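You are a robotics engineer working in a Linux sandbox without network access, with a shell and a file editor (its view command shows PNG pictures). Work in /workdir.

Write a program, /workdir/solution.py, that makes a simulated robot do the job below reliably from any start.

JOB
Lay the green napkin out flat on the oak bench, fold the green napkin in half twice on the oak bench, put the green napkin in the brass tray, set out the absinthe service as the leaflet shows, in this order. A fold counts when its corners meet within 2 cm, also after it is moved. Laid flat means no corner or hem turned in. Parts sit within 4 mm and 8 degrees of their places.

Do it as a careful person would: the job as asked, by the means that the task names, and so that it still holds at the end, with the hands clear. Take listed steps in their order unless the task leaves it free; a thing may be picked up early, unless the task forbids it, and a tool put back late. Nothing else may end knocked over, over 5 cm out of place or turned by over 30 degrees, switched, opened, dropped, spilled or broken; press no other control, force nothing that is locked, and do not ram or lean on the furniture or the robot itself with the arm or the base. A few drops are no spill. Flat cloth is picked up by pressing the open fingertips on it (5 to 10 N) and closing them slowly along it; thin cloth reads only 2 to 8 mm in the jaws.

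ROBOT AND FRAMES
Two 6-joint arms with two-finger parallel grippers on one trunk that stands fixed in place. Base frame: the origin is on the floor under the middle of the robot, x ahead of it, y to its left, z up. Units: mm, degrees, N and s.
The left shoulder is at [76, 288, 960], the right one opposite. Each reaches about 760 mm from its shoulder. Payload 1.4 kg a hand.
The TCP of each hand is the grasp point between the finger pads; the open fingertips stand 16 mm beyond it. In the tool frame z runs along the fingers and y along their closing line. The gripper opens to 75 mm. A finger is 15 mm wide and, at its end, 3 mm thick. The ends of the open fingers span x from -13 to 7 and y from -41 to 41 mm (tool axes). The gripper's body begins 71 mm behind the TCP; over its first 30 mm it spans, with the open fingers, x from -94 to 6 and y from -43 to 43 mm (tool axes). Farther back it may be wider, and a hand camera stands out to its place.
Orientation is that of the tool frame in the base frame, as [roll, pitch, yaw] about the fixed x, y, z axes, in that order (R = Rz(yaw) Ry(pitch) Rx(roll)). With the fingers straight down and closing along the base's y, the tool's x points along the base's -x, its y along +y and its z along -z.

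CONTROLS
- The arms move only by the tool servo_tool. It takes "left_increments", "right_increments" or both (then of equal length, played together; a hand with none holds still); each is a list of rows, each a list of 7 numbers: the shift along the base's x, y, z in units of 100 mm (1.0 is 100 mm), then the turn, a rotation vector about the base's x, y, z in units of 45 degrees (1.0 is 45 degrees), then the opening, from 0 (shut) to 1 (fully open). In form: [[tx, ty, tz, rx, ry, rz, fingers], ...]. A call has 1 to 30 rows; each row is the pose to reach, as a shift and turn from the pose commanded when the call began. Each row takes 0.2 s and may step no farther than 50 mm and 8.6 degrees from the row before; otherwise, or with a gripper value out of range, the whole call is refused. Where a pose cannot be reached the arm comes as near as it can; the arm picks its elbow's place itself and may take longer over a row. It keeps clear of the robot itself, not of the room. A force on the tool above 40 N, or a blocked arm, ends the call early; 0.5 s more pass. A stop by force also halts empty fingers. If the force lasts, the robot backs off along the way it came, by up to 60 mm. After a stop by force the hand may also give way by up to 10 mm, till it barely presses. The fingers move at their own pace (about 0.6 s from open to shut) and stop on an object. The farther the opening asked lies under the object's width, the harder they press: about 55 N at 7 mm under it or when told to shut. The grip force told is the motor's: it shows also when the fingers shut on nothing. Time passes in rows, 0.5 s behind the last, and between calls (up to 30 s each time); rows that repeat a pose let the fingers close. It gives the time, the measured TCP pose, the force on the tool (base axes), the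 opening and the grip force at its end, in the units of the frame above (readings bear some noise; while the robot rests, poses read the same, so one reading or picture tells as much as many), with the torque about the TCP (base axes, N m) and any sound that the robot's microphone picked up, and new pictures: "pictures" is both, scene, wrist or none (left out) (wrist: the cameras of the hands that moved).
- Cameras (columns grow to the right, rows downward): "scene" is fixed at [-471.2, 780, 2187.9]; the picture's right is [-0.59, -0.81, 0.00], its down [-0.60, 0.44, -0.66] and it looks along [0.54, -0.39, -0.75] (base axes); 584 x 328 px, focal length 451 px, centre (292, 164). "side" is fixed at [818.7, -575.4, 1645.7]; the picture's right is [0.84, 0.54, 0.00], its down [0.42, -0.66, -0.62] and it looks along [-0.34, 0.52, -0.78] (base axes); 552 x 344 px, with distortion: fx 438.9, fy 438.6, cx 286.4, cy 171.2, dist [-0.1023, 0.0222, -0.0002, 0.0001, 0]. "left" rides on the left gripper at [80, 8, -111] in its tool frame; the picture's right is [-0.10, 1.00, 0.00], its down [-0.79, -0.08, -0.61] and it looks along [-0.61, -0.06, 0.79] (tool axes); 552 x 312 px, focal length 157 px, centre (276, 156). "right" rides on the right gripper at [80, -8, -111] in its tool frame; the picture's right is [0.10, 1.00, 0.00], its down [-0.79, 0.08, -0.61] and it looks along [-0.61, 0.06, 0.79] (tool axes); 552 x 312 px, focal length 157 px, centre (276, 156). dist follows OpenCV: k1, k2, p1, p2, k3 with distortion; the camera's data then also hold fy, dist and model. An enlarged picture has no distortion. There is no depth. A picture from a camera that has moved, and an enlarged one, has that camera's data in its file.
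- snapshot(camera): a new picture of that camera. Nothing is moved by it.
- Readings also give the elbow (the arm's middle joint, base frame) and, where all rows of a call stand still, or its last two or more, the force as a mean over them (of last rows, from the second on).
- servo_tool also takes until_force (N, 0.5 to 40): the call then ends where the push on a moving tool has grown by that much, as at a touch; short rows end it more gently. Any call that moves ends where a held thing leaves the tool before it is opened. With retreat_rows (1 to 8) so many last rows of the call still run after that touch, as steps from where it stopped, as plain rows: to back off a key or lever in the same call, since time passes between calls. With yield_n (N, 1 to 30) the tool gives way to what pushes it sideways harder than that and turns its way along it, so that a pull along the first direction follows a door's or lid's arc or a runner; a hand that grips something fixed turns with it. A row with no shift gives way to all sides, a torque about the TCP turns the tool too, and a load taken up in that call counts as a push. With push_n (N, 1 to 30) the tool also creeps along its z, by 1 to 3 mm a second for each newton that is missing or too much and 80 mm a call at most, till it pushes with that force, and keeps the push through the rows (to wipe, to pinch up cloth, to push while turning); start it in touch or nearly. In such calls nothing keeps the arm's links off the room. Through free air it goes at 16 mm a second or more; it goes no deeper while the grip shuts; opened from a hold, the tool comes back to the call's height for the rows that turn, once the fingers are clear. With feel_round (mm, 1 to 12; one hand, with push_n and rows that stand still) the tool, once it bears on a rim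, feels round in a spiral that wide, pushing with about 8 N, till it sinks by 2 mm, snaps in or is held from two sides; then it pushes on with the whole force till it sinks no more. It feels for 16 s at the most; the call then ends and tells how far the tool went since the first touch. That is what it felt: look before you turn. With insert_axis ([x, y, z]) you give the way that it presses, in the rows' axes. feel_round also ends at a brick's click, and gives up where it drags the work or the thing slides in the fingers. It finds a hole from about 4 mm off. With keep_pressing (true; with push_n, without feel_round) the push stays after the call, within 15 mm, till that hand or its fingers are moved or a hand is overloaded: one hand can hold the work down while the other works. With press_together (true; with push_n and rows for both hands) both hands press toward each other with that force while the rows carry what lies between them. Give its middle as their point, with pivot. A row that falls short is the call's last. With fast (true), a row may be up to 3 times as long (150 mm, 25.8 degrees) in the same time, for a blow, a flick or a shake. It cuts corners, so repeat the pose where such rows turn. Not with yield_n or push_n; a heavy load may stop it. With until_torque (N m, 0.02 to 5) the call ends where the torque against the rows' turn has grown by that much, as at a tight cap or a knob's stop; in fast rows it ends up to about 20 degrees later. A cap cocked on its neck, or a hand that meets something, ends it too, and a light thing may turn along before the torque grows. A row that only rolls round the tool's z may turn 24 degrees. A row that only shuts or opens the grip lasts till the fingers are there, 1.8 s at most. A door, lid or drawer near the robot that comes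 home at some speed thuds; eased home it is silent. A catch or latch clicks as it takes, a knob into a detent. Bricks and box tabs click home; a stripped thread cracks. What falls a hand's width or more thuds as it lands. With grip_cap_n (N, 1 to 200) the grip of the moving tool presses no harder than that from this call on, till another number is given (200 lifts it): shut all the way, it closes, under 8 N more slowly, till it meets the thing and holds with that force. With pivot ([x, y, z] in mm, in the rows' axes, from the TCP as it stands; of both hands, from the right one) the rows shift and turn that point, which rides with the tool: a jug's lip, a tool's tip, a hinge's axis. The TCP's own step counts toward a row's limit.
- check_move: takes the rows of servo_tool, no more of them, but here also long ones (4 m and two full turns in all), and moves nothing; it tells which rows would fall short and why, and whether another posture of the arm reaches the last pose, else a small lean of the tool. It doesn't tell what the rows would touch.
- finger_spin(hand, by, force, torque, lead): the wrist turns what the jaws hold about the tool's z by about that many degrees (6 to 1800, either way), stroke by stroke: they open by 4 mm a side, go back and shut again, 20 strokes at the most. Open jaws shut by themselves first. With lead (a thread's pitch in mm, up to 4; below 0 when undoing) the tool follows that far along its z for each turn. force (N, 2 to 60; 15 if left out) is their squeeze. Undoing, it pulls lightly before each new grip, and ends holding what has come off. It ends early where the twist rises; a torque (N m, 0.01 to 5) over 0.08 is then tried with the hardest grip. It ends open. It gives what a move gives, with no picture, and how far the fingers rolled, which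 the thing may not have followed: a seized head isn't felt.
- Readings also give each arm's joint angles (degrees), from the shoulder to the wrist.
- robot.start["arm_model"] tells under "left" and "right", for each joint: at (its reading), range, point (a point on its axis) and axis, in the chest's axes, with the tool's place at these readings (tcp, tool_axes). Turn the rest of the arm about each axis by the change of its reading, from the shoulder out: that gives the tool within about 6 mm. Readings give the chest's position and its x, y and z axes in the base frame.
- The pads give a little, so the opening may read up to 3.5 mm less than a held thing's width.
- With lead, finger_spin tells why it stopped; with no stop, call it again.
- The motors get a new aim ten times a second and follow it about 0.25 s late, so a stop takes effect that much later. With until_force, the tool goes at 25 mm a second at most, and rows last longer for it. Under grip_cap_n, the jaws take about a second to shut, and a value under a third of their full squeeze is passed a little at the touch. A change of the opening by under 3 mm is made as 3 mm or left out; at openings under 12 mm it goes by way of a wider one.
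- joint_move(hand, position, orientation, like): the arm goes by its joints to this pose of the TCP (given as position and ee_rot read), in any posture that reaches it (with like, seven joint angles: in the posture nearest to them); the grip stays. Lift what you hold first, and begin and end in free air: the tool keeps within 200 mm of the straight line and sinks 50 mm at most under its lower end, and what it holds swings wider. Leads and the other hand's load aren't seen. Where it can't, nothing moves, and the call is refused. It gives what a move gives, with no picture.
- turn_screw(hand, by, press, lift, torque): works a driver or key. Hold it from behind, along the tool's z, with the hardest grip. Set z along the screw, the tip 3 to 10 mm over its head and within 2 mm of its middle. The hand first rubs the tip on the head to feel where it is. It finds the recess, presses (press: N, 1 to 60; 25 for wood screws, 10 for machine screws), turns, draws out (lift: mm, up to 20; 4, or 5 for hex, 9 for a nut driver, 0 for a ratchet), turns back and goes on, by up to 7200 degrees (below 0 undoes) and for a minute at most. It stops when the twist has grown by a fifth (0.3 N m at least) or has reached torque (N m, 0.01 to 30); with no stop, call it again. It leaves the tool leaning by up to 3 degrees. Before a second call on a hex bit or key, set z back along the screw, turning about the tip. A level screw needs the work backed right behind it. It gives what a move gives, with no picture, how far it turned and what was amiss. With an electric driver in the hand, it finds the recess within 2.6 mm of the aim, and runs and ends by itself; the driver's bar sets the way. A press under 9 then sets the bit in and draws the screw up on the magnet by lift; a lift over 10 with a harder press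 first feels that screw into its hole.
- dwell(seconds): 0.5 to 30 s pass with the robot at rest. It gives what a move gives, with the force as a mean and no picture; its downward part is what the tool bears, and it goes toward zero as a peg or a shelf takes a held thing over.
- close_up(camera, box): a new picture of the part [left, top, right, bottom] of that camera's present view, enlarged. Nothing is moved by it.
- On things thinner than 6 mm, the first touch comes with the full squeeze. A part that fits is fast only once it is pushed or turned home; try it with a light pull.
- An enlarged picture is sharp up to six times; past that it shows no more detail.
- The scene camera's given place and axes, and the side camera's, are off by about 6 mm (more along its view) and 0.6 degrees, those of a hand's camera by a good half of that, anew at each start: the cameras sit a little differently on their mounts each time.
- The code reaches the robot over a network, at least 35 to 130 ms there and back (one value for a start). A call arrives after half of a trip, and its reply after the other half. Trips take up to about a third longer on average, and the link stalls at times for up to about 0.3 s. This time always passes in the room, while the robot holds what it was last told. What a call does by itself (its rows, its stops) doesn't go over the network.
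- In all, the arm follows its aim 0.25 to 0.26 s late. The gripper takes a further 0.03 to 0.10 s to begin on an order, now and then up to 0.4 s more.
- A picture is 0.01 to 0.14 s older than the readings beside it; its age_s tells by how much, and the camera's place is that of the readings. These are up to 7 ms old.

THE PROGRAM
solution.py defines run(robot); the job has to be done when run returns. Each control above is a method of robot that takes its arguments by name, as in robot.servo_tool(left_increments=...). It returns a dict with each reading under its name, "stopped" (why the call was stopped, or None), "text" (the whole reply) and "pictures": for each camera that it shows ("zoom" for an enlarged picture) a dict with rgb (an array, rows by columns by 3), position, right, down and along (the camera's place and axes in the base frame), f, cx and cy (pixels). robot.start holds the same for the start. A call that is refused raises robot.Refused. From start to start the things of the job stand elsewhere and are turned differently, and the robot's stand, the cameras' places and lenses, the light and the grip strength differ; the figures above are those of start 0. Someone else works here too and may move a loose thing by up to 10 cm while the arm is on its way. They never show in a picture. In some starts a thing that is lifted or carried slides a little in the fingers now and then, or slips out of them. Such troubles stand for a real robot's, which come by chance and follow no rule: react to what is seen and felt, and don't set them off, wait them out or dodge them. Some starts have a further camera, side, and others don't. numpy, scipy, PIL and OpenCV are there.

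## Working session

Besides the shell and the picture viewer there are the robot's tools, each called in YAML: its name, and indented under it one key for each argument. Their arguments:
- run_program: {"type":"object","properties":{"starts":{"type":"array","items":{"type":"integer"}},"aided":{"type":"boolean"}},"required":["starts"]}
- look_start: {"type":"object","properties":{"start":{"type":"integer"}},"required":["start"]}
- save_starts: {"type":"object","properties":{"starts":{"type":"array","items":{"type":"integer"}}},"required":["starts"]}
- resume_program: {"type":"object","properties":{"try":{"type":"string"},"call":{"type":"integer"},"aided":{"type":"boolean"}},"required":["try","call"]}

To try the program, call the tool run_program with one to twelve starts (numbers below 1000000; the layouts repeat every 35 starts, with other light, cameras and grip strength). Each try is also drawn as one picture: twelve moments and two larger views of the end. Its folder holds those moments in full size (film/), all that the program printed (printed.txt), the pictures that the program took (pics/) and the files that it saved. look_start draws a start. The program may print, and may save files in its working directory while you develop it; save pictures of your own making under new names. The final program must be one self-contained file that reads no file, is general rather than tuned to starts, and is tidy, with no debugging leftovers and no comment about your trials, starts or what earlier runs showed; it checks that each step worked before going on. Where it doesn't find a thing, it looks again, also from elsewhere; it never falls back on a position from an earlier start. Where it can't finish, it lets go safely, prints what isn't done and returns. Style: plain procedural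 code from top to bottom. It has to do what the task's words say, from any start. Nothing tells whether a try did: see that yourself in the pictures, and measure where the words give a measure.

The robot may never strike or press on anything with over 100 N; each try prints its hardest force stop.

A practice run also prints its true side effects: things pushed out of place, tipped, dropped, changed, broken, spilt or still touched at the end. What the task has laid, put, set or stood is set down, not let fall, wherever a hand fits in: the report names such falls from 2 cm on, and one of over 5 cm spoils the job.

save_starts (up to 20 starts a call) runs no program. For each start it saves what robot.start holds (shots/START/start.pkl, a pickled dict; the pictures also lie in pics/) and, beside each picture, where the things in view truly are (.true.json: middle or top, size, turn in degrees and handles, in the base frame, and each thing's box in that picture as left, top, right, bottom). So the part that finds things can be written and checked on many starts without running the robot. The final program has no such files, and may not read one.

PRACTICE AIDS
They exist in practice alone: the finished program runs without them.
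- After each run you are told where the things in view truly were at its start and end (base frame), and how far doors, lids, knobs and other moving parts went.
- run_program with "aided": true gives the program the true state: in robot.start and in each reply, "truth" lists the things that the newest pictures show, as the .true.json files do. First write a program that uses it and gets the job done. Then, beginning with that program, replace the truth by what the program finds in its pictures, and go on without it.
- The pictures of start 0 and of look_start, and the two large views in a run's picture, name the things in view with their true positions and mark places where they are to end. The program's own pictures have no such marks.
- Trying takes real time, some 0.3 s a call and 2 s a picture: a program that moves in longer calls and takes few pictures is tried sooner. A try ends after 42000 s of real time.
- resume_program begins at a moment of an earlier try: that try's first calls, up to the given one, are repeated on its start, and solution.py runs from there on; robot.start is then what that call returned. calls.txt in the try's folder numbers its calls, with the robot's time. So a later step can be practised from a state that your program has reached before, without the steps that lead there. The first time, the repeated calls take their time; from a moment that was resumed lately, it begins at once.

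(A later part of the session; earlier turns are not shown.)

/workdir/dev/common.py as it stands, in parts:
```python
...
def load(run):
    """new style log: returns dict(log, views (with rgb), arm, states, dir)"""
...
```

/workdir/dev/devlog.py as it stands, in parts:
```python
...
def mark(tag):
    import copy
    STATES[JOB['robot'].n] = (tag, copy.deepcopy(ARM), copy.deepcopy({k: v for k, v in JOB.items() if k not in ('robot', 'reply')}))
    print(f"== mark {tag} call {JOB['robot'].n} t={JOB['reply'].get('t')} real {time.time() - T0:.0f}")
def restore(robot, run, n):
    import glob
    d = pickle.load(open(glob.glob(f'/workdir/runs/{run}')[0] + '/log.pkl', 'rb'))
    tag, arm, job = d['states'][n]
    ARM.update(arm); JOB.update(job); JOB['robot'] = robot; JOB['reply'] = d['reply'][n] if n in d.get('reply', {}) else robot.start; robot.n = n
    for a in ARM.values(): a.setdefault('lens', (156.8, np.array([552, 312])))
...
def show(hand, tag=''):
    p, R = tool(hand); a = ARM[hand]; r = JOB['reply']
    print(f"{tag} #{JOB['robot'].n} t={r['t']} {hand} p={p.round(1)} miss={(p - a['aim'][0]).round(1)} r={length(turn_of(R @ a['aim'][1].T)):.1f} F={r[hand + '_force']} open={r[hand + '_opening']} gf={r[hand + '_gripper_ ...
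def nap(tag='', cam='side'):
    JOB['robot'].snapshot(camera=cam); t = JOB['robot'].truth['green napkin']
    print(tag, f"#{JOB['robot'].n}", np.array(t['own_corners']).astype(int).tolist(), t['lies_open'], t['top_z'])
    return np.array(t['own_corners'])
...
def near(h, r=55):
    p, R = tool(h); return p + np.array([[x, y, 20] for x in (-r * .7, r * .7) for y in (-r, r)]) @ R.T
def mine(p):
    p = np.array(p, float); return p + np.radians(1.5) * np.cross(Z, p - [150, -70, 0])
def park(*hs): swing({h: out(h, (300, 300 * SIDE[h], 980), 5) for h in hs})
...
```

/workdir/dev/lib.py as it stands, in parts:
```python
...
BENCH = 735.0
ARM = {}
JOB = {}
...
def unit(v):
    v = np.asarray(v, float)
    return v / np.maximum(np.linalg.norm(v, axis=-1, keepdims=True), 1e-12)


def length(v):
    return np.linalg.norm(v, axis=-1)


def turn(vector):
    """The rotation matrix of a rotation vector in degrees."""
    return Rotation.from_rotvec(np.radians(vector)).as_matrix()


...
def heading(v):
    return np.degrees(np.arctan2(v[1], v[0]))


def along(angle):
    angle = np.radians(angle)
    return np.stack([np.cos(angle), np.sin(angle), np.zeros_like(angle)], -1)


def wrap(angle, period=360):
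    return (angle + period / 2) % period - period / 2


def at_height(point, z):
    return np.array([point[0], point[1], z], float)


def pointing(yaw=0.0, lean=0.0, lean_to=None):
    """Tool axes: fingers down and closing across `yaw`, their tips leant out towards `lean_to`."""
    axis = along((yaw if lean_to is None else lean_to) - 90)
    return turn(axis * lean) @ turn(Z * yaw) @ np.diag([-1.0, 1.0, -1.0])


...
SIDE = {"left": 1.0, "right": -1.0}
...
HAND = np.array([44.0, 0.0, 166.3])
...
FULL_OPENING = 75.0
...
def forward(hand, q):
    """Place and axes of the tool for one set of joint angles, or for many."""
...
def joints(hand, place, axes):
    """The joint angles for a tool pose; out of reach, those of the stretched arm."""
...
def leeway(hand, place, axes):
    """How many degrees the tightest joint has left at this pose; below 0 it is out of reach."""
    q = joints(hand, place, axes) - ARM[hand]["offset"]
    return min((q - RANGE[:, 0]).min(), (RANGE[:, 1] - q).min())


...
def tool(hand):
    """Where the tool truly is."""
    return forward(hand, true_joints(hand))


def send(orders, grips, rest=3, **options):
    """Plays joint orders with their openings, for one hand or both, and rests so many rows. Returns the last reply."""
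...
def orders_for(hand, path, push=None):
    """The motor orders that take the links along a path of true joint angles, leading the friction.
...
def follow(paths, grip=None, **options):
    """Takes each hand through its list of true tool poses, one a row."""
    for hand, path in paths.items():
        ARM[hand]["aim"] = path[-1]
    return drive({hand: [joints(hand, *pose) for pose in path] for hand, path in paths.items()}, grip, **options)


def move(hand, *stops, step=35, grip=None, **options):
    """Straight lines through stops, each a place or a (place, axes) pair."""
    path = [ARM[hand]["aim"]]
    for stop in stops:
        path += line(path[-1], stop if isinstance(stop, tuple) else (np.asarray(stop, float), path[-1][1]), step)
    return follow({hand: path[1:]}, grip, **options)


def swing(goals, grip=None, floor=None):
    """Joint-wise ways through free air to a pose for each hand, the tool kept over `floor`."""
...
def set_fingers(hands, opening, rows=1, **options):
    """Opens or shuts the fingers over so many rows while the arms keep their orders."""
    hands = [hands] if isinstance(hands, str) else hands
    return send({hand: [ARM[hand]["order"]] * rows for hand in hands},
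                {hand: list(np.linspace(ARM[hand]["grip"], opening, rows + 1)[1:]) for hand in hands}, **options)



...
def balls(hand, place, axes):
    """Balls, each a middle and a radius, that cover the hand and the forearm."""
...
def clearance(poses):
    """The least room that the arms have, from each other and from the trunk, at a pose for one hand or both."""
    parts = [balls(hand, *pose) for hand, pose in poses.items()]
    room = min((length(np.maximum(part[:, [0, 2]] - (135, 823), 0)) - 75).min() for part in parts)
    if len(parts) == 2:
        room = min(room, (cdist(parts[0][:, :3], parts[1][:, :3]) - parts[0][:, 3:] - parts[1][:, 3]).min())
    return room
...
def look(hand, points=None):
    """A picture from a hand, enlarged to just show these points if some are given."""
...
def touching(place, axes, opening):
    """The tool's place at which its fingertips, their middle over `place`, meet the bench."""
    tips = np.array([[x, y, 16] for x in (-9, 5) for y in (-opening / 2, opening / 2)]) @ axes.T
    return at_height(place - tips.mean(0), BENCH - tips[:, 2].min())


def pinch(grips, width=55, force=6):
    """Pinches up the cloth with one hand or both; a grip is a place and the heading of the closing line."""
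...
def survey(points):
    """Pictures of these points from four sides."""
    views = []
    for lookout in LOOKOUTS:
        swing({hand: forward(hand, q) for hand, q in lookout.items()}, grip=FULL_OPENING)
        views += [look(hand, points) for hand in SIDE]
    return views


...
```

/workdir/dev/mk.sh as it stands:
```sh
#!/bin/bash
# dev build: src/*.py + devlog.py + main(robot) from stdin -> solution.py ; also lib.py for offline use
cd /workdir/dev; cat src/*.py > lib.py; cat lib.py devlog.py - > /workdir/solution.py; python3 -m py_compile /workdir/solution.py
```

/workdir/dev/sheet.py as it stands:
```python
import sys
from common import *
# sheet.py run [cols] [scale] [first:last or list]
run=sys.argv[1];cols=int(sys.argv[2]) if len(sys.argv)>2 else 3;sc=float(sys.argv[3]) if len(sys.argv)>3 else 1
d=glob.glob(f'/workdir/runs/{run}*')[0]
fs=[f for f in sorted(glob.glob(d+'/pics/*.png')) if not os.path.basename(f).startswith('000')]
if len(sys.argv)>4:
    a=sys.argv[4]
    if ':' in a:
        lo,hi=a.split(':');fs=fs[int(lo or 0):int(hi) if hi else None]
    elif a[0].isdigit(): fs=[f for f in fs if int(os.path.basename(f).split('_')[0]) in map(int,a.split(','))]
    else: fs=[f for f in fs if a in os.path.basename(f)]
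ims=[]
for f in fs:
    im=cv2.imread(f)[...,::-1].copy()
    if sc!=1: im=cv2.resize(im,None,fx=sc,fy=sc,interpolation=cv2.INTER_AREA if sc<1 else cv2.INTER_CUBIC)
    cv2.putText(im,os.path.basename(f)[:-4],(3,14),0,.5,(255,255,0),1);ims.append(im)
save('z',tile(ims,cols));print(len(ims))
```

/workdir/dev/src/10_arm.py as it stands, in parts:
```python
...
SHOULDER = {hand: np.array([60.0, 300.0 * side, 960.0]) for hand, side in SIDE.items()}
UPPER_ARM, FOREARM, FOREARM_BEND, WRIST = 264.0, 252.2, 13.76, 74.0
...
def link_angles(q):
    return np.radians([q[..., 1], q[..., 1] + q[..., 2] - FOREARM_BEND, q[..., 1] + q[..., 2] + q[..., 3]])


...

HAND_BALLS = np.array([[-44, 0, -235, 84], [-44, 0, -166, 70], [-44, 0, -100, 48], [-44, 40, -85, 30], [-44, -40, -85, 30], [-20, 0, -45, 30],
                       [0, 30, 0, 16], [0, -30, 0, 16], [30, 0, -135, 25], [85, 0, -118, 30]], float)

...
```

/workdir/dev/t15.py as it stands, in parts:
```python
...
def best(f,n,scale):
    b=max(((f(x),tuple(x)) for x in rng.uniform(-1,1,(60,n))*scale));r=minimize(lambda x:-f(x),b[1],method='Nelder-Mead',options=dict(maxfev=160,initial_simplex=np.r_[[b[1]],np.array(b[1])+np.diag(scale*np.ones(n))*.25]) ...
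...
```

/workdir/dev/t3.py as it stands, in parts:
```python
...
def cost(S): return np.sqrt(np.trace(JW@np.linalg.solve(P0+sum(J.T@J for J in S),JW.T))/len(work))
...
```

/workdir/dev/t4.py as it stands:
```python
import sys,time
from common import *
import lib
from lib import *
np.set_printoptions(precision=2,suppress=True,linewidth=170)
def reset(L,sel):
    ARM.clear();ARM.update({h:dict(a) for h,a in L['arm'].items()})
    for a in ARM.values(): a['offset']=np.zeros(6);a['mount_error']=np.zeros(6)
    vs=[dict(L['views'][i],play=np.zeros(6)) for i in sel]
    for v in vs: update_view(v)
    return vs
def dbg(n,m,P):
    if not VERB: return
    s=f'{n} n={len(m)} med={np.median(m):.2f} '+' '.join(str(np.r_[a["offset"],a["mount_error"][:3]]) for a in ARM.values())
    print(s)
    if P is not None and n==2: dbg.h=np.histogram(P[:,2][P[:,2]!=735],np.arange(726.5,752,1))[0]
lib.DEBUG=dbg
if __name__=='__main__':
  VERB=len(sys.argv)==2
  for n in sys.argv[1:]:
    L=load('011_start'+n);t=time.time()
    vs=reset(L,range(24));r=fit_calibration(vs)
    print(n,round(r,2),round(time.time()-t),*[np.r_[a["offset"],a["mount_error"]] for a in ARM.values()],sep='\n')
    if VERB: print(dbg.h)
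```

resume_program:
  try: "031_start0"
  call: 173
  aided: true

```text
start 0: the program ran to its end; ended at 404 s after 29 calls; force stops 0; side effects: none; picture: runs/038_start0/film.png
truly, at the start (base frame, mm): green napkin middle [499.0, 104.0, 758.0], its own corners [[436.0, 115.0, 736.0], [488.0, -4.0, 736.0], [492.0, 109.0, 806.0], [510.0, 226.0, 736.0]], 18% lying open; oak bench top [587.0, 220.0, 735.0], turned -90.0 degrees; linen tray top [439.0, 413.0, 739.0], turned -93.0 degrees; walnut serving plank middle [515.0, -259.0, 766.0], turned -91.0 degrees; reservoir glass middle [247.0, -173.0, 789.0], turned 176.0 degrees; small carafe middle [411.0, -188.0, 800.0], turned -63.0 degrees; absinthe miniature middle [394.0, -285.0, 784.0], turned -148.0 degrees; dripper bowl middle [282.0, -248.0, 756.0], turned -173.0 degrees; absinthe sugar cube middle [304.0, -149.0, 752.0], turned -151.0 degrees; carafe stopper middle [294.0, -391.0, 759.0], turned 71.0 degrees; stirrer middle [369.0, -371.0, 803.0], turned -91.0 degrees; absinthe board middle [401.0, -258.0, 753.0], turned -91.0 degrees; brass tray middle [439.0, 413.0, 746.0], turned -93.0 degrees
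truly, at the end (base frame, mm): green napkin middle [412.0, 75.0, 736.0], its own corners [[595.0, 249.0, 748.0], [570.0, -91.0, 752.0], [235.0, -102.0, 736.0], [243.0, 248.0, 755.0]], 96% lying open; oak bench top [587.0, 220.0, 735.0], turned -90.0 degrees; linen tray top [439.0, 413.0, 739.0], turned -93.0 degrees; walnut serving plank middle [515.0, -259.0, 766.0], turned -91.0 degrees; reservoir glass middle [218.0, -196.0, 767.0], turned 137.0 degrees; small carafe middle [411.0, -188.0, 800.0], turned -63.0 degrees; absinthe miniature middle [394.0, -285.0, 784.0], turned -148.0 degrees; dripper bowl middle [282.0, -248.0, 756.0], turned -173.0 degrees; absinthe sugar cube middle [304.0, -149.0, 752.0], turned -151.0 degrees; carafe stopper middle [294.0, -391.0, 759.0], turned 71.0 degrees; stirrer middle [369.0, -371.0, 803.0], turned -91.0 degrees; absinthe board middle [401.0, -258.0, 753.0], turned -91.0 degrees; brass tray middle [439.0, 413.0, 746.0], turned -93.0 degrees; absinthe leaflet middle [847.0, 383.0, 868.0], turned -74.0 degrees
 #174 [[606, 255, 743], [581, -88, 752], [237, -104, 736], [246, 257, 755]] 0.97 755.0
 #181 t=343.7 right p=[248.9 -89.3 790.6] miss=[ 1.1  1.2 -1. ] r=0.6 F=[0.8, 0.2, -1.7] open=1.8 gf=55.2
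c2 short #187 [[588, 238, 742], [560, -102, 752], [232, -113, 737], [230, 235, 755]] 0.96 755.0
   sides [358. 341. 329. 348.] diag [500. 472.] h [ 6. 16.  1. 19.]
 #188 [[588, 238, 742], [560, -102, 752], [232, -113, 737], [230, 235, 755]] 0.96 755.0
 #195 t=366.7 left p=[564.9 243.6 791.7] miss=[-0.3  0.7 -0.1] r=0.2 F=[-0.5, 0.3, -1.1] open=1.5 gf=54.9
c0 30s #202 [[595, 249, 748], [570, -91, 752], [235, -102, 736], [243, 248, 755]] 0.96 755.0
   sides [352. 341. 336. 351.] diag [503. 471.] h [12. 16.  0. 19.]
== mark end call 202 t=403.8 real 184
```

```bash
cd /workdir/dev; python3 sheet.py 038 4 0.6 zoom
```

```text
4
```

View /workdir/view/z.png

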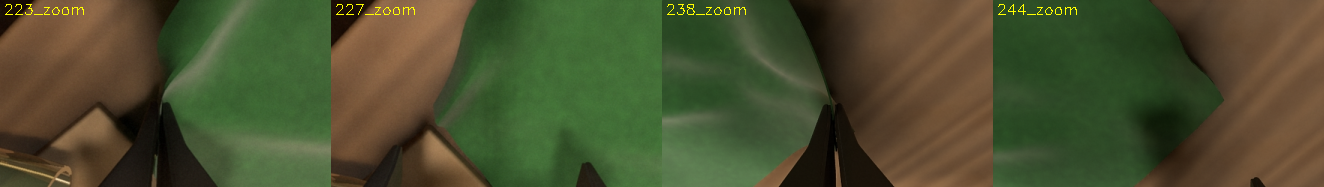

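```bash
cd /workdir/dev
./mk.sh <<'E'
def main(robot):
    restore(robot, '034_start0', 198)
    c = nap('strip')
    h = 'left'; p = mine((392, 97, 735)); a = 97
    pinch({h: (p, a)}, width=55, force=7); show(h); look(h, near(h, 100)); nap('pinched')
    move(h, at_height(p, 960), step=20); robot.dwell(seconds=1); nap('hung'); mark('hung')
    swing({'right': (np.array([330, -120, 860.]), pointing(70, 40))}); look('right')
    park('right')
    w = along(a)
    move(h, at_height(p - 20 * w, 925), at_height(p + 15 * w, 895), at_height(p + 95 * w, 815), step=15, free=False); nap('half')
    move(h, (at_height(p + 160 * w, 755), turn(30 * np.cross(Z, w)) @ ARM[h]['aim'][1]), step=15, free=False); show(h); nap('laid'); mark('laid')
    set_fingers(h, 35, rows=3)
    move(h, ARM[h]['aim'][0] + 60 * unit(w + 1.2 * Z), step=12); park(h)
    c = nap('end'); mark('fold2')
    survey(np.array([[x, y, 735] for x in (280, 540) for y in (40, 300)]))
    mark('surveyed')
E
```

```text
(no output)
```

resume_program:
  try: "034_start0"
  call: 198
  aided: true

```text
start 0: the program ran to its end; ended at 405 s after 30 calls; force stops 0; side effects: none; picture: runs/039_start0/film.png
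truly, at the start (base frame, mm): green napkin middle [499.0, 104.0, 758.0], its own corners [[436.0, 115.0, 736.0], [488.0, -4.0, 736.0], [492.0, 109.0, 806.0], [510.0, 226.0, 736.0]], 18% lying open; oak bench top [587.0, 220.0, 735.0], turned -90.0 degrees; linen tray top [439.0, 413.0, 739.0], turned -93.0 degrees; walnut serving plank middle [515.0, -259.0, 766.0], turned -91.0 degrees; reservoir glass middle [247.0, -173.0, 789.0], turned 176.0 degrees; small carafe middle [411.0, -188.0, 800.0], turned -63.0 degrees; absinthe miniature middle [394.0, -285.0, 784.0], turned -148.0 degrees; dripper bowl middle [282.0, -248.0, 756.0], turned -173.0 degrees; absinthe sugar cube middle [304.0, -149.0, 752.0], turned -151.0 degrees; carafe stopper middle [294.0, -391.0, 759.0], turned 71.0 degrees; stirrer middle [369.0, -371.0, 803.0], turned -91.0 degrees; absinthe board middle [401.0, -258.0, 753.0], turned -91.0 degrees; brass tray middle [439.0, 413.0, 746.0], turned -93.0 degrees
truly, at the end (base frame, mm): green napkin middle [388.0, 149.0, 750.0], its own corners [[450.0, 145.0, 736.0], [433.0, 97.0, 754.0], [437.0, -36.0, 748.0], [377.0, 223.0, 736.0]], 23% lying open; oak bench top [587.0, 220.0, 735.0], turned -90.0 degrees; linen tray top [439.0, 413.0, 739.0], turned -93.0 degrees; walnut serving plank middle [515.0, -259.0, 766.0], turned -91.0 degrees; reservoir glass middle [247.0, -173.0, 789.0], turned 176.0 degrees; small carafe middle [411.0, -188.0, 800.0], turned -63.0 degrees; absinthe miniature middle [394.0, -285.0, 784.0], turned -148.0 degrees; dripper bowl middle [282.0, -248.0, 756.0], turned -173.0 degrees; absinthe sugar cube middle [304.0, -149.0, 752.0], turned -151.0 degrees; carafe stopper middle [294.0, -391.0, 759.0], turned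 71.0 degrees; stirrer middle [369.0, -371.0, 803.0], turned -91.0 degrees; brass tray middle [439.0, 413.0, 746.0], turned -93.0 degrees; absinthe board middle [401.0, -258.0, 753.0], turned -91.0 degrees; absinthe leaflet middle [847.0, 383.0, 868.0], turned -74.0 degrees
strip #199 [[462, 283, 741], [476, -67, 753], [510, -70, 741], [417, 263, 736]] 0.5 753.0
 #206 t=369.1 left p=[386.4 102.9 790.1] miss=[ 0.7 -0.2 -0.9] r=0.3 F=[-0.4, -0.4, -1.0] open=10.1 gf=50.1
pinched #208 [[474, 248, 742], [473, -45, 753], [506, -58, 741], [417, 247, 736]] 0.45 789.0
hung #211 [[480, 125, 791], [458, 83, 787], [463, -48, 748], [377, 222, 736]] 0.2 959.0
== mark hung call 211 t=372.6 real 183
half #216 [[453, 141, 736], [437, 70, 737], [464, -48, 747], [375, 222, 736]] 0.25 813.0
 #217 t=389.8 left p=[372.7 262.3 753.7] miss=[ 4.6  0.2 -1.3] r=0.6 F=[-1.1, -0.3, 0.6] open=10.1 gf=50.1
laid #218 [[451, 145, 736], [434, 100, 754], [436, -35, 748], [377, 222, 735]] 0.23 785.0
== mark laid call 218 t=389.8 real 230
end #222 [[450, 145, 736], [433, 97, 754], [437, -36, 748], [377, 223, 736]] 0.23 786.0
== mark fold2 call 222 t=397.0 real 241
== mark surveyed call 228 t=404.7 real 247
```

```bash
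cd /workdir/dev; python3 sheet.py 039 4 0.6 1:13
```

```text
12
```

View /workdir/view/z.png

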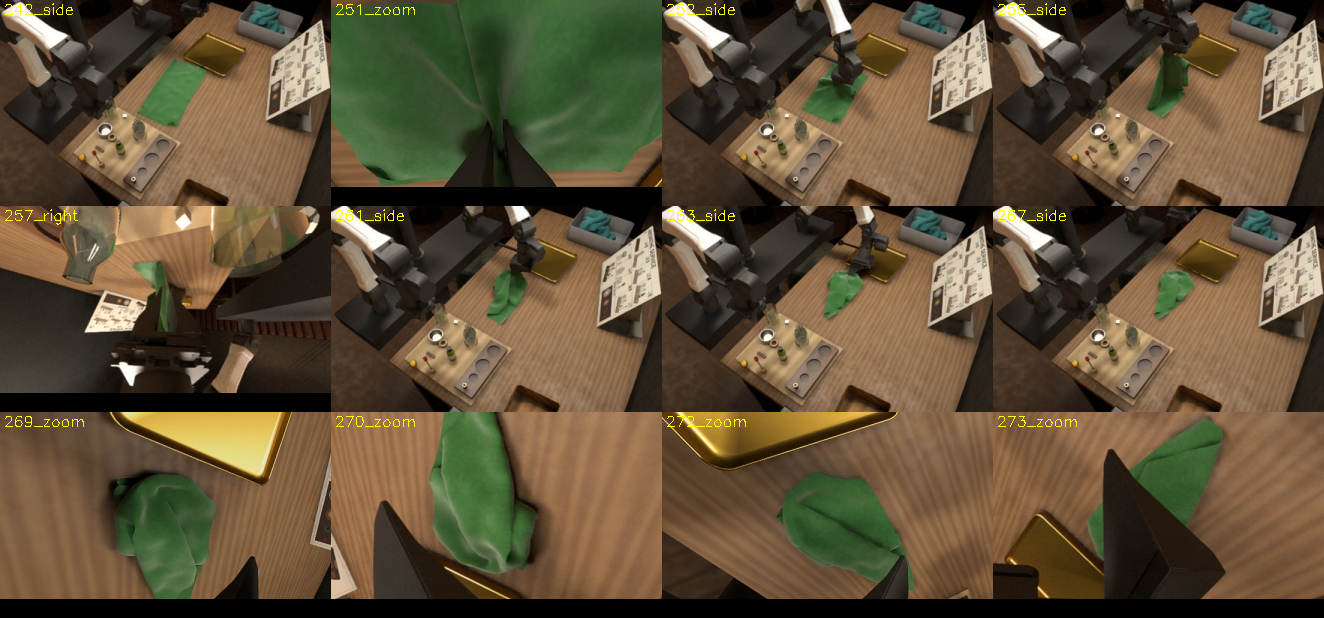

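```bash
cd /workdir/dev
cat > src/30_cloth.py <<'E'


# ---------------------------------------------------------------- handling cloth

def strain(hand, place, axes):
    """What it costs to hold this pose: nothing in an easy posture with room all round."""
    q = joints(hand, place, axes)
    return 3 * max(0, 54 - q[2]) + 20 * max(0, 5 - leeway(hand, place, axes)) + 4 * max(0, 5 - clearance({hand: (place, axes)}))


def stances(plans):
    """Tool axes for each hand, with level fingertips, and their cost.

    A plan is the headings allowed for the closing line, the best one first, and the places that the hand is to pass.
    """
    options = {}
    for hand, (lines, places) in plans.items():
        choices = [(pointing(line + quarter, lean), abs(lean) / 2 + abs(wrap(line - lines[0], 180)))
                   for line in lines for quarter in (90, -90) for lean in range(-48, 49, 6)]
        costs = np.array([cost + max(strain(hand, place, axes) for place in places) for axes, cost in choices])
        best = np.argsort(costs)[:40]
        options[hand] = [choices[k][0] for k in best], costs[best], np.array([[balls(hand, place, choices[k][0]) for place in places] for k in best])
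    if len(options) == 1:
        return {hand: axes[0] for hand, (axes, _, _) in options.items()}, min(costs)
    (one, one_cost, a), (other, other_cost, b) = options.values()
    a, b = a[:, None, :, :, None], b[None, :, :, None]
    room = (length(a[..., :3] - b[..., :3]) - a[..., 3] - b[..., 3]).min((2, 3, 4))
    costs = one_cost[:, None] + other_cost + 3 * np.maximum(0, 15 - room)
    i, j = np.unravel_index(costs.argmin(), costs.shape)
    return dict(zip(options, (one[i], other[j]))), costs[i, j]


def touching(place, axes, opening):
    """The tool's place at which its fingertips, their middle over `place`, meet the bench."""
    tips = np.array([[x, y, 16] for x in (-9, 5) for y in (-opening / 2, opening / 2)]) @ axes.T
    return at_height(place - tips[tips[:, 2] < tips[:, 2].min() + 4].mean(0) * [1, 1, 0], BENCH - tips[:, 2].min())


def glide(poses, step=35, **options):
    """Takes the hands together along straight lines to their poses."""
    count = max(len(line(ARM[hand]["aim"], pose, step)) for hand, pose in poses.items())
    return follow({hand: line(ARM[hand]["aim"], pose, step, count) for hand, pose in poses.items()}, **options)


def shift(ways, step=35, **options):
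    return glide({hand: (ARM[hand]["aim"][0] + way, ARM[hand]["aim"][1]) for hand, way in ways.items()}, step, **options)


def raise_by(hands, height, step=35, **options):
    return shift({hand: height * Z for hand in hands}, step, **options)


def set_down(poses, force):
    """Lowers the fingertips from over these poses onto the bench and presses them on it."""
    glide({hand: (place + 15 * Z, axes) for hand, (place, axes) in poses.items()}, free=False)
    raise_by(poses, -14, 5, free=False)
    raise_by(poses, -1, push=-force * Z, free=False)


def work_fingers(ways, opening):
    """Slowly opens or shuts the pressed fingers, while each hand goes its way along the bench."""
    goals = {hand: (ARM[hand]["aim"][0] + way, ARM[hand]["aim"][1]) for hand, way in ways.items()}
    for _ in range(3):
        count = 1 + int(max(abs(ARM[hand]["opening"] - opening) for hand in ways) / 6)
        paths = {hand: [joints(hand, *pose) for pose in line(ARM[hand]["aim"], goals[hand], 35, count)] for hand in ways}
        reply = send({hand: orders_for(hand, path) for hand, path in paths.items()},
                     {hand: np.linspace(ARM[hand]["grip"], opening, count + 1)[1:] for hand in ways})
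        if not reply["stopped"]:
            break
    for hand in ways:
        ARM[hand]["aim"] = goals[hand]


def pinch(grips, width=50, force=7):
    """Pinches up the cloth with one hand or both and lifts it a little.

    A grip is the place between the open fingertips, the tool's axes, and the way that the hand goes while it shuts.
    """
    poses = {hand: (touching(place, axes, width), axes) for hand, (place, axes, _) in grips.items()}
    swing({hand: (place + 100 * Z, axes) for hand, (place, axes) in poses.items()}, grip=width)
    set_down(poses, force)
    for hand in grips: show(hand, 'pressed'); look(hand, near(hand))
    work_fingers({hand: way for hand, (_, _, way) in grips.items()}, 0)
    raise_by(grips, 2, push=0 * Z, free=False)
    raise_by(grips, 30, free=False)
    for hand in grips: show(hand, 'up'); look(hand, near(hand))


def span():
    return length(tool("left")[0] - tool("right")[0])


LOOKOUTS = [dict(left=(25, -22, 117, 48, 119, -41), right=(58, -15, 104, 55, 127, -26)),
            dict(left=(16, 20, 79, 59, 89, -84), right=(41, 29, 72, 47, 106, -71))]


def survey(points):
    """Pictures of these points from four sides."""
    views = []
    for lookout in LOOKOUTS:
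        swing({hand: forward(hand, q) for hand, q in lookout.items()}, grip=FULL_OPENING)
        views += [look(hand, points) for hand in SIDE]
    return views
E
cat src/*.py > lib.py; python3 - <<'E'
from t4 import *
L=load('034_start0');ARM.update(L['arm'])
def desc(h,p,R): return f"{h} lean {np.degrees(np.arccos(-R[2,2])):.0f} body->{heading(-R[:,2]):.0f} cam->{heading(R[:,0]):.0f} q={joints(h,p,R).round()}"
for cx,cy,a in [(392,97,7),(440,120,0),(420,120,0),(460,120,0),(420,120,20),(420,120,-20)]:
  for far in SIDE:
    for way in (1,-1):
      c=np.array([cx,cy,751.]);u=along(a);w=along(a+90)*way
      pl={}
      for h in SIDE:
        p=c+u*(70 if h==far else -70)
        pl[h]=([a,a+15,a-15],[p,p+200*Z-90*w,p+100*w])
      t=time.time();R,cost=stances(pl)
      print((cx,cy,a),far,way,round(cost),*[desc(h,pl[h][1][0],R[h]) for h in SIDE],sep=' | ')
print(time.time()-t)
E
```

```text
(392, 97, 7) | left | 1 | 39 | left lean 24 body->82 cam->-98 q=[12. 53. 91. 35. 66. 94.] | right lean 24 body->-83 cam->-83 q=[ 54.  49.  90.  24.  74. -41.]
(392, 97, 7) | left | -1 | 42 | left lean 36 body->97 cam->97 q=[ 19.  44. 101.  17.  58. -59.] | right lean 48 body->-83 cam->-83 q=[ 47.  43. 112. -11.  55. -38.]
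(392, 97, 7) | right | 1 | 69 | left lean 48 body->97 cam->97 q=[ 25.  28. 143. -22.  51. -47.] | right lean 48 body->-98 cam->-98 q=[ 39.  59.  80.   2.  59. -32.]
(392, 97, 7) | right | -1 | 393 | left lean 18 body->97 cam->97 q=[ 38.  30. 124.  13.  77. -44.] | right lean 12 body->-68 cam->112 q=[ 38.  88.  14.  75.  78. 106.]
(440, 120, 0) | left | 1 | 45 | left lean 48 body->90 cam->90 q=[ 11.  55.  84.  30.  43. -74.] | right lean 42 body->-90 cam->-90 q=[ 48.  51.  92.   3.  63. -34.]
(440, 120, 0) | left | -1 | 49 | left lean 36 body->90 cam->90 q=[ 15.  55.  80.  35.  55. -72.] | right lean 48 body->-90 cam->-90 q=[ 46.  50.  98.  -7.  59. -32.]
(440, 120, 0) | right | 1 | 393 | left lean 6 body->90 cam->90 q=[ 34.  38. 108.  30.  85. -56.] | right lean 24 body->-75 cam->105 q=[ 33.  90.  14.  68.  67. 110.]
(440, 120, 0) | right | -1 | 393 | left lean 12 body->90 cam->90 q=[ 31.  36. 112.  25.  80. -58.] | right lean 18 body->-75 cam->105 q=[ 35.  89.  14.  71.  73. 111.]
(420, 120, 0) | left | 1 | 42 | left lean 42 body->90 cam->90 q=[ 13.  51.  90.  28.  49. -72.] | right lean 42 body->-90 cam->-90 q=[ 50.  49.  97.  -0.  64. -32.]
(420, 120, 0) | left | -1 | 39 | left lean 0 body->-180 cam->-105 q=[17. 56. 75. 49. 90. 92.] | right lean 48 body->-90 cam->-90 q=[ 48.  48. 103. -10.  60. -31.]
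(420, 120, 0) | right | 1 | 393 | left lean 6 body->90 cam->90 q=[ 35.  36. 113.  27.  85. -54.] | right lean 24 body->-75 cam->105 q=[ 35.  90.  14.  68.  67. 111.]
(420, 120, 0) | right | -1 | 390 | left lean 18 body->90 cam->90 q=[ 30.  31. 121.  18.  75. -58.] | right lean 6 body->-75 cam->105 q=[ 39.  87.  14.  76.  85. 114.]
(460, 120, 0) | left | 1 | 63 | left lean 48 body->105 cam->105 q=[ 11.  52.  92.  10.  48. -54.] | right lean 48 body->-90 cam->-90 q=[ 45.  53.  93.  -3.  58. -34.]
(460, 120, 0) | left | -1 | 69 | left lean 30 body->105 cam->105 q=[ 17.  55.  78.  30.  65. -55.] | right lean 48 body->-105 cam->-105 q=[ 47.  50. 100. -14.  70. -19.]
(460, 120, 0) | right | 1 | 393 | left lean 12 body->90 cam->90 q=[ 30.  39. 107.  28.  80. -60.] | right lean 18 body->-75 cam->105 q=[ 34.  89.  14.  71.  73. 110.]
(460, 120, 0) | right | -1 | 393 | left lean 12 body->90 cam->90 q=[ 30.  39. 107.  28.  80. -60.] | right lean 18 body->-75 cam->105 q=[ 34.  89.  14.  71.  73. 110.]
(420, 120, 20) | left | 1 | 42 | left lean 36 body->110 cam->110 q=[ 14.  44. 102.  12.  61. -51.] | right lean 48 body->-70 cam->-70 q=[ 43.  51.  93.  12.  47. -57.]
(420, 120, 20) | left | -1 | 42 | left lean 36 body->110 cam->110 q=[ 14.  44. 102.  12.  61. -51.] | right lean 48 body->-70 cam->-70 q=[ 43.  51.  93.  12.  47. -57.]
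(420, 120, 20) | right | 1 | 387 | left lean 18 body->110 cam->110 q=[ 34.  33. 119.  13.  79. -35.] | right lean 30 body->-70 cam->110 q=[ 35.  91.  14.  66.  61. 107.]
(420, 120, 20) | right | -1 | 381 | left lean 30 body->110 cam->110 q=[ 30.  29. 130.  -3.  71. -36.] | right lean 6 body->-70 cam->110 q=[ 41.  87.  14.  77.  84. 111.]
(420, 120, -20) | left | 1 | 46 | left lean 24 body->70 cam->-110 q=[13. 63. 69. 51. 66. 82.] | right lean 42 body->-110 cam->-110 q=[ 54.  50.  96.  -7.  79. -12.]
(420, 120, -20) | left | -1 | 138 | left lean 42 body->85 cam->85 q=[ 16.  53.  86.  32.  49. -75.] | right lean 48 body->-110 cam->-110 q=[ 54.  49. 103. -19.  78. -11.]
(420, 120, -20) | right | 1 | 87 | left lean 0 body->-180 cam->-110 q=[ 20.  33. 120.  27.  90.  90.] | right lean 48 body->-125 cam->-125 q=[ 41.  57.  86. -10.  79. -10.]
(420, 120, -20) | right | -1 | 378 | left lean 0 body->-180 cam->-110 q=[ 20.  33. 120.  27.  90.  90.] | right lean 30 body->-110 cam->-110 q=[ 41.  69.  51.  33.  76. -26.]
0.277970552444458
```

```bash
cd /workdir/dev; python3 - <<'E'
s=open('src/10_arm.py').read()
i=s.index('\nHAND_BALLS')
s=s[:i]+'''# Balls, each a middle in the tool's axes and a radius, that cover the hand but for its fingertips.
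HAND_BALLS = np.array([[-44, 0, -235, 84], [-44, 0, -166, 62], [-44, 0, -112, 42], [30, 0, -135, 22], [85, 0, -118, 30]]
                      + [[x, y, z, radius] for y in (-30, 30) for x, z, radius in ((-78, -87, 22), (-44, -87, 24), (-10, -87, 22), (-55, -55, 18),
                                                                                  (-20, -50, 24), (-12, -20, 18))], float)


def balls(hand, place, axes):
    """Balls that cover the hand and the forearm."""
    q = joints(hand, place, axes)
    upper, fore, _ = link_angles(q)
    out = along(-SIDE[hand] * q[0])
    elbow = SHOULDER[hand] + (20 + UPPER_ARM * np.sin(upper)) * out + UPPER_ARM * np.cos(upper) * Z
    forearm = elbow + np.outer(np.linspace(0, FOREARM, 5), np.sin(fore) * out + np.cos(fore) * Z)
    return np.r_[np.c_[place + HAND_BALLS[:, :3] @ axes.T, HAND_BALLS[:, 3]], np.c_[forearm, np.full(5, 60)]]


def clearance(poses, posts=None):
    """The least room that the arms have, from each other, the trunk, the bench and these posts (x, y, radius, top)."""
    parts = [balls(hand, *pose) for hand, pose in poses.items()]
    every = np.concatenate(parts)
    posts = JOB.get("posts", []) if posts is None else posts
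    room = min((length(np.maximum(every[:, [0, 2]] - (135, 823), 0)) - 75).min(), (every[:, 2] - every[:, 3]).min() - BENCH)
    if len(posts):
        posts = np.array(posts)
        gaps = np.maximum([cdist(every[:, :2], posts[:, :2]) - posts[:, 2], every[:, 2:3] - posts[:, 3]], 0)
        room = min(room, (np.hypot(*gaps) - every[:, 3:]).min())
    if len(parts) == 2:
        room = min(room, (cdist(parts[0][:, :3], parts[1][:, :3]) - parts[0][:, 3:] - parts[1][:, 3]).min())
    return room
'''
open('src/10_arm.py','w').write(s)
E
cat >> devlog.py <<'E'
def desc(h, p, R): return f"{h} lean {np.degrees(np.arccos(-R[2,2])):.0f} body->{heading(-R[:,2]):.0f} cam->{heading(R[:,0]):.0f} q={joints(h,p,R).round()}"
POSTS0 = [(250, -170, 32, 834), (414, -181, 30, 856), (400, -279, 18, 824)] + [(519 + (y + 259) * -.01, y + 9, 45, 790) for y in (-185, -235, -285, -335)]
E
./mk.sh <<'E'
def main(robot):
    restore(robot, '034_start0', 198); JOB['posts'] = POSTS0
    views = survey(np.array([[x, y, 735] for x in (280, 540) for y in (-100, 300)]))
    c = nap('strip')
    a = 8.5; u = along(a); w = along(a + 90); m = mine((394, 95, 735))
    ends = {'left': m + u * 92, 'right': m - u * 92}; inward = {'left': -u, 'right': u}
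    hold = {h: at_height(ends[h] + inward[h] * 36, 751) for h in SIDE}
    R, cost = stances({h: ([a, a + 10, a - 10], [hold[h], hold[h] + 200 * Z - 60 * w, hold[h] + 120 * w]) for h in SIDE})
    print(cost, *[desc(h, hold[h], R[h]) for h in SIDE], sep='\n')
    swing({h: (hold[h] + 130 * Z + SIDE[h] * 100 * Y, R[h]) for h in SIDE})
    pinch({h: (ends[h] + inward[h] * 8, R[h], inward[h] * 26) for h in SIDE}, width=56); nap('pinched'); mark('pinched')
    raise_by(SIDE, 60, 15, free=False); nap('60')
    shift({h: 115 * Z - 60 * w for h in SIDE}, 20, free=False); robot.dwell(seconds=1); nap('hung'); print(span()); mark('hung')
    shift({h: -20 * Z for h in SIDE}, 15, free=False)
    shift({h: -30 * Z + 35 * w for h in SIDE}, 15, free=False)
    shift({h: -80 * Z + 80 * w for h in SIDE}, 15, free=False); nap('half')
    shift({h: -72 * Z + 80 * w for h in SIDE}, 15, free=False); nap('laid'); mark('laid')
    work_fingers({h: -inward[h] * 20 for h in SIDE}, 50)
    raise_by(SIDE, 70); park(*SIDE)
    c = nap('end'); mark('fold2')
    survey(np.array([[x, y, 735] for x in (280, 540) for y in (20, 280)]))
    mark('surveyed')
E
```

```text
(no output)
```

resume_program:
  try: "034_start0"
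  call: 198
  aided: true

```text
start 0: the program ran to its end; ended at 416 s after 41 calls; force stops 0; side effects: none; picture: runs/040_start0/film.png
truly, at the start (base frame, mm): green napkin middle [499.0, 104.0, 758.0], its own corners [[436.0, 115.0, 736.0], [488.0, -4.0, 736.0], [492.0, 109.0, 806.0], [510.0, 226.0, 736.0]], 18% lying open; oak bench top [587.0, 220.0, 735.0], turned -90.0 degrees; linen tray top [439.0, 413.0, 739.0], turned -93.0 degrees; walnut serving plank middle [515.0, -259.0, 766.0], turned -91.0 degrees; reservoir glass middle [247.0, -173.0, 789.0], turned 176.0 degrees; small carafe middle [411.0, -188.0, 800.0], turned -63.0 degrees; absinthe miniature middle [394.0, -285.0, 784.0], turned -148.0 degrees; dripper bowl middle [282.0, -248.0, 756.0], turned -173.0 degrees; absinthe sugar cube middle [304.0, -149.0, 752.0], turned -151.0 degrees; carafe stopper middle [294.0, -391.0, 759.0], turned 71.0 degrees; stirrer middle [369.0, -371.0, 803.0], turned -91.0 degrees; absinthe board middle [401.0, -258.0, 753.0], turned -91.0 degrees; brass tray middle [439.0, 413.0, 746.0], turned -93.0 degrees
truly, at the end (base frame, mm): green napkin middle [351.0, 149.0, 747.0], its own corners [[471.0, 136.0, 736.0], [446.0, 71.0, 753.0], [363.0, -6.0, 745.0], [325.0, 122.0, 736.0]], 30% lying open; oak bench top [587.0, 220.0, 735.0], turned -90.0 degrees; linen tray top [439.0, 413.0, 739.0], turned -93.0 degrees; walnut serving plank middle [515.0, -259.0, 766.0], turned -91.0 degrees; reservoir glass middle [247.0, -173.0, 789.0], turned 176.0 degrees; small carafe middle [411.0, -188.0, 800.0], turned -63.0 degrees; absinthe miniature middle [394.0, -285.0, 784.0], turned -148.0 degrees; dripper bowl middle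 [282.0, -248.0, 756.0], turned -173.0 degrees; absinthe sugar cube middle [304.0, -149.0, 752.0], turned -151.0 degrees; carafe stopper middle [294.0, -391.0, 759.0], turned 71.0 degrees; stirrer middle [369.0, -371.0, 803.0], turned -91.0 degrees; brass tray middle [439.0, 413.0, 746.0], turned -93.0 degrees; absinthe board middle [401.0, -258.0, 753.0], turned -91.0 degrees; absinthe leaflet middle [847.0, 383.0, 868.0], turned -74.0 degrees
strip #205 [[462, 283, 741], [476, -67, 753], [510, -70, 741], [417, 263, 736]] 0.5 753.0
51.532119659758486
left lean 36 body->99 cam->98 q=[ 19.  41. 107.  13.  59. -57.]
right lean 36 body->-82 cam->-82 q=[ 49.  47.  97.  11.  64. -43.]
pressed #210 t=372.4 left p=[472.1 119.8 751.1] miss=[0.2 0.7 0.2] r=0.2 F=[1.2, 3.2, 12.3] open=55.9 gf=0.0
pressed #211 t=372.4 right p=[309.7  85.4 754.1] miss=[2.3 1.7 3.2] r=0.8 F=[-2.5, -2.5, 12.6] open=55.9 gf=0.0
up #215 t=379.9 left p=[448.2 115.8 783.2] miss=[2.  0.6 0.3] r=0.2 F=[-0.2, 0.9, -0.2] open=1.8 gf=55.1
up #216 t=379.9 right p=[335.3  89.4 784. ] miss=[2.2 1.9 1.1] r=0.5 F=[-0.3, 0.4, -1.4] open=1.8 gf=54.8
pinched #218 [[473, 274, 738], [470, -59, 753], [502, -71, 743], [419, 262, 736]] 0.46 779.0
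== mark pinched call 218 t=379.9 real 57
60 #220 [[471, 241, 738], [472, -27, 755], [493, -61, 745], [413, 255, 736]] 0.4 836.0
hung #223 [[491, 78, 799], [470, -2, 799], [403, -68, 736], [335, 73, 736]] 0.17 954.0
118.34131082599968
== mark hung call 223 t=385.6 real 79
half #227 [[479, 130, 736], [452, 22, 738], [402, -58, 741], [332, 73, 736]] 0.28 824.0
laid #229 [[471, 136, 736], [446, 72, 752], [365, -9, 743], [326, 119, 736]] 0.29 773.0
== mark laid call 229 t=397.9 real 114
end #233 [[471, 136, 736], [446, 71, 753], [363, -6, 745], [325, 122, 736]] 0.3 771.0
== mark fold2 call 233 t=408.3 real 131
== mark surveyed call 239 t=416.1 real 138
```

```bash
cd /workdir/dev; python3 sheet.py 040 4 0.6 5:21
```

```text
15
```

View /workdir/view/z.png

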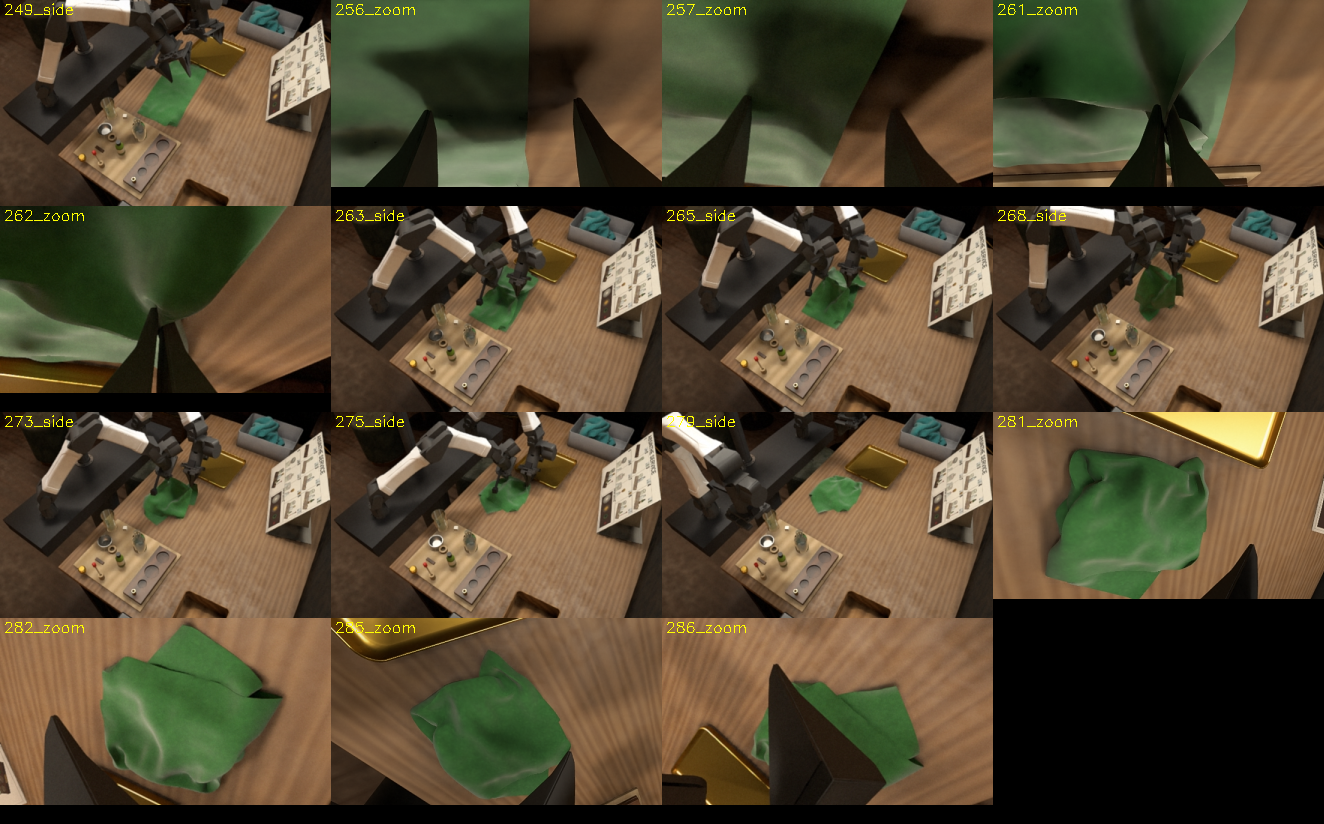

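```bash
cd /workdir/dev
./mk.sh <<'E'
def test(tag, p, R, way, width, force):
    h = 'left'
    pinch({h: (p, R, way)}, width=width, force=force); nap(tag)
    raise_by([h], -28, free=False); work_fingers({h: -way}, width); raise_by([h], 70)
def main(robot):
    restore(robot, '034_start0', 198); JOB['posts'] = POSTS0
    a = 8.5; u = along(a); w = along(a + 90); m = mine((394, 95, 735)); e = m + 92 * u
    test('lean0 tilt3', e + 110 * w - 8 * u, turn(3 * w) @ pointing(a - 90, 0), -26 * u, 56, 7)
    test('along hem 70 10N', e + 20 * w - 16 * u, pointing(a, 6), 0 * u, 70, 10)
    test('lean36 tilt4', e - 70 * w - 8 * u, turn(4 * w) @ pointing(a - 90, 36), -26 * u, 56, 7)
    mark('end')
E
```

```text
(no output)
```

resume_program:
  try: "034_start0"
  call: 198
  aided: true

```text
start 0: the program ran to its end; ended at 433 s after 39 calls; force stops 0; side effects: none; picture: runs/041_start0/film.png
truly, at the start (base frame, mm): green napkin middle [499.0, 104.0, 758.0], its own corners [[436.0, 115.0, 736.0], [488.0, -4.0, 736.0], [492.0, 109.0, 806.0], [510.0, 226.0, 736.0]], 18% lying open; oak bench top [587.0, 220.0, 735.0], turned -90.0 degrees; linen tray top [439.0, 413.0, 739.0], turned -93.0 degrees; walnut serving plank middle [515.0, -259.0, 766.0], turned -91.0 degrees; reservoir glass middle [247.0, -173.0, 789.0], turned 176.0 degrees; small carafe middle [411.0, -188.0, 800.0], turned -63.0 degrees; absinthe miniature middle [394.0, -285.0, 784.0], turned -148.0 degrees; dripper bowl middle [282.0, -248.0, 756.0], turned -173.0 degrees; absinthe sugar cube middle [304.0, -149.0, 752.0], turned -151.0 degrees; carafe stopper middle [294.0, -391.0, 759.0], turned 71.0 degrees; stirrer middle [369.0, -371.0, 803.0], turned -91.0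 degrees; absinthe board middle [401.0, -258.0, 753.0], turned -91.0 degrees; brass tray middle [439.0, 413.0, 746.0], turned -93.0 degrees
truly, at the end (base frame, mm): green napkin middle [404.0, 103.0, 739.0], its own corners [[496.0, 252.0, 736.0], [495.0, -25.0, 756.0], [518.0, -9.0, 736.0], [444.0, 244.0, 736.0]], 44% lying open; oak bench top [587.0, 220.0, 735.0], turned -90.0 degrees; linen tray top [439.0, 413.0, 739.0], turned -93.0 degrees; walnut serving plank middle [515.0, -259.0, 766.0], turned -91.0 degrees; reservoir glass middle [247.0, -173.0, 789.0], turned 176.0 degrees; small carafe middle [411.0, -188.0, 800.0], turned -63.0 degrees; absinthe miniature middle [394.0, -285.0, 784.0], turned -148.0 degrees; dripper bowl middle [282.0, -248.0, 756.0], turned -173.0 degrees; absinthe sugar cube middle [304.0, -149.0, 752.0], turned -151.0 degrees; carafe stopper middle [294.0, -391.0, 759.0], turned 71.0 degrees; stirrer middle [369.0, -371.0, 803.0], turned -91.0 degrees; absinthe board middle [401.0, -258.0, 753.0], turned -91.0 degrees; brass tray middle [439.0, 413.0, 746.0], turned -93.0 degrees
pressed #202 t=362.9 left p=[454.9 225.  751.2] miss=[-2.1  0.4 -1.2] r=0.4 F=[-1.3, 0.8, 7.6] open=56.3 gf=0.1
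up #206 t=369.6 left p=[434.  219.8 784.8] miss=[ 2.7 -1.   0.4] r=0.4 F=[0.0, 0.0, -0.6] open=1.8 gf=54.7
lean0 tilt3 #208 [[464, 266, 759], [479, -61, 753], [512, -67, 740], [420, 264, 736]] 0.48 782.0
pressed #215 t=386.9 left p=[458.5 132.3 751.6] miss=[0.2 0.4 0.2] r=0.3 F=[-0.7, 0.7, 10.6] open=70.0 gf=0.1
up #219 t=400.4 left p=[460.6 131.2 786.3] miss=[ 2.3 -0.6  2.9] r=0.7 F=[-1.1, -0.2, -1.2] open=2.6 gf=55.4
along hem 70 10N #221 [[497, 249, 736], [497, -17, 752], [525, -14, 739], [444, 243, 736]] 0.43 796.0
pressed #228 t=419.1 left p=[484.   49.9 752.1] miss=[ 0.6 -0.2 -0.7] r=0.1 F=[-0.8, 2.5, 11.9] open=55.4 gf=0.1
up #232 t=425.9 left p=[458.5  46.4 784.9] miss=[0.8 0.2 0.1] r=0.3 F=[-0.7, 0.0, -0.8] open=2.9 gf=54.5
lean36 tilt4 #234 [[496, 252, 736], [485, -20, 777], [504, 8, 762], [444, 244, 736]] 0.42 782.0
== mark end call 237 t=433.1 real 164
```

```bash
cd /workdir/dev; python3 sheet.py 041 3 0.8 zoom
```

```text
6
```

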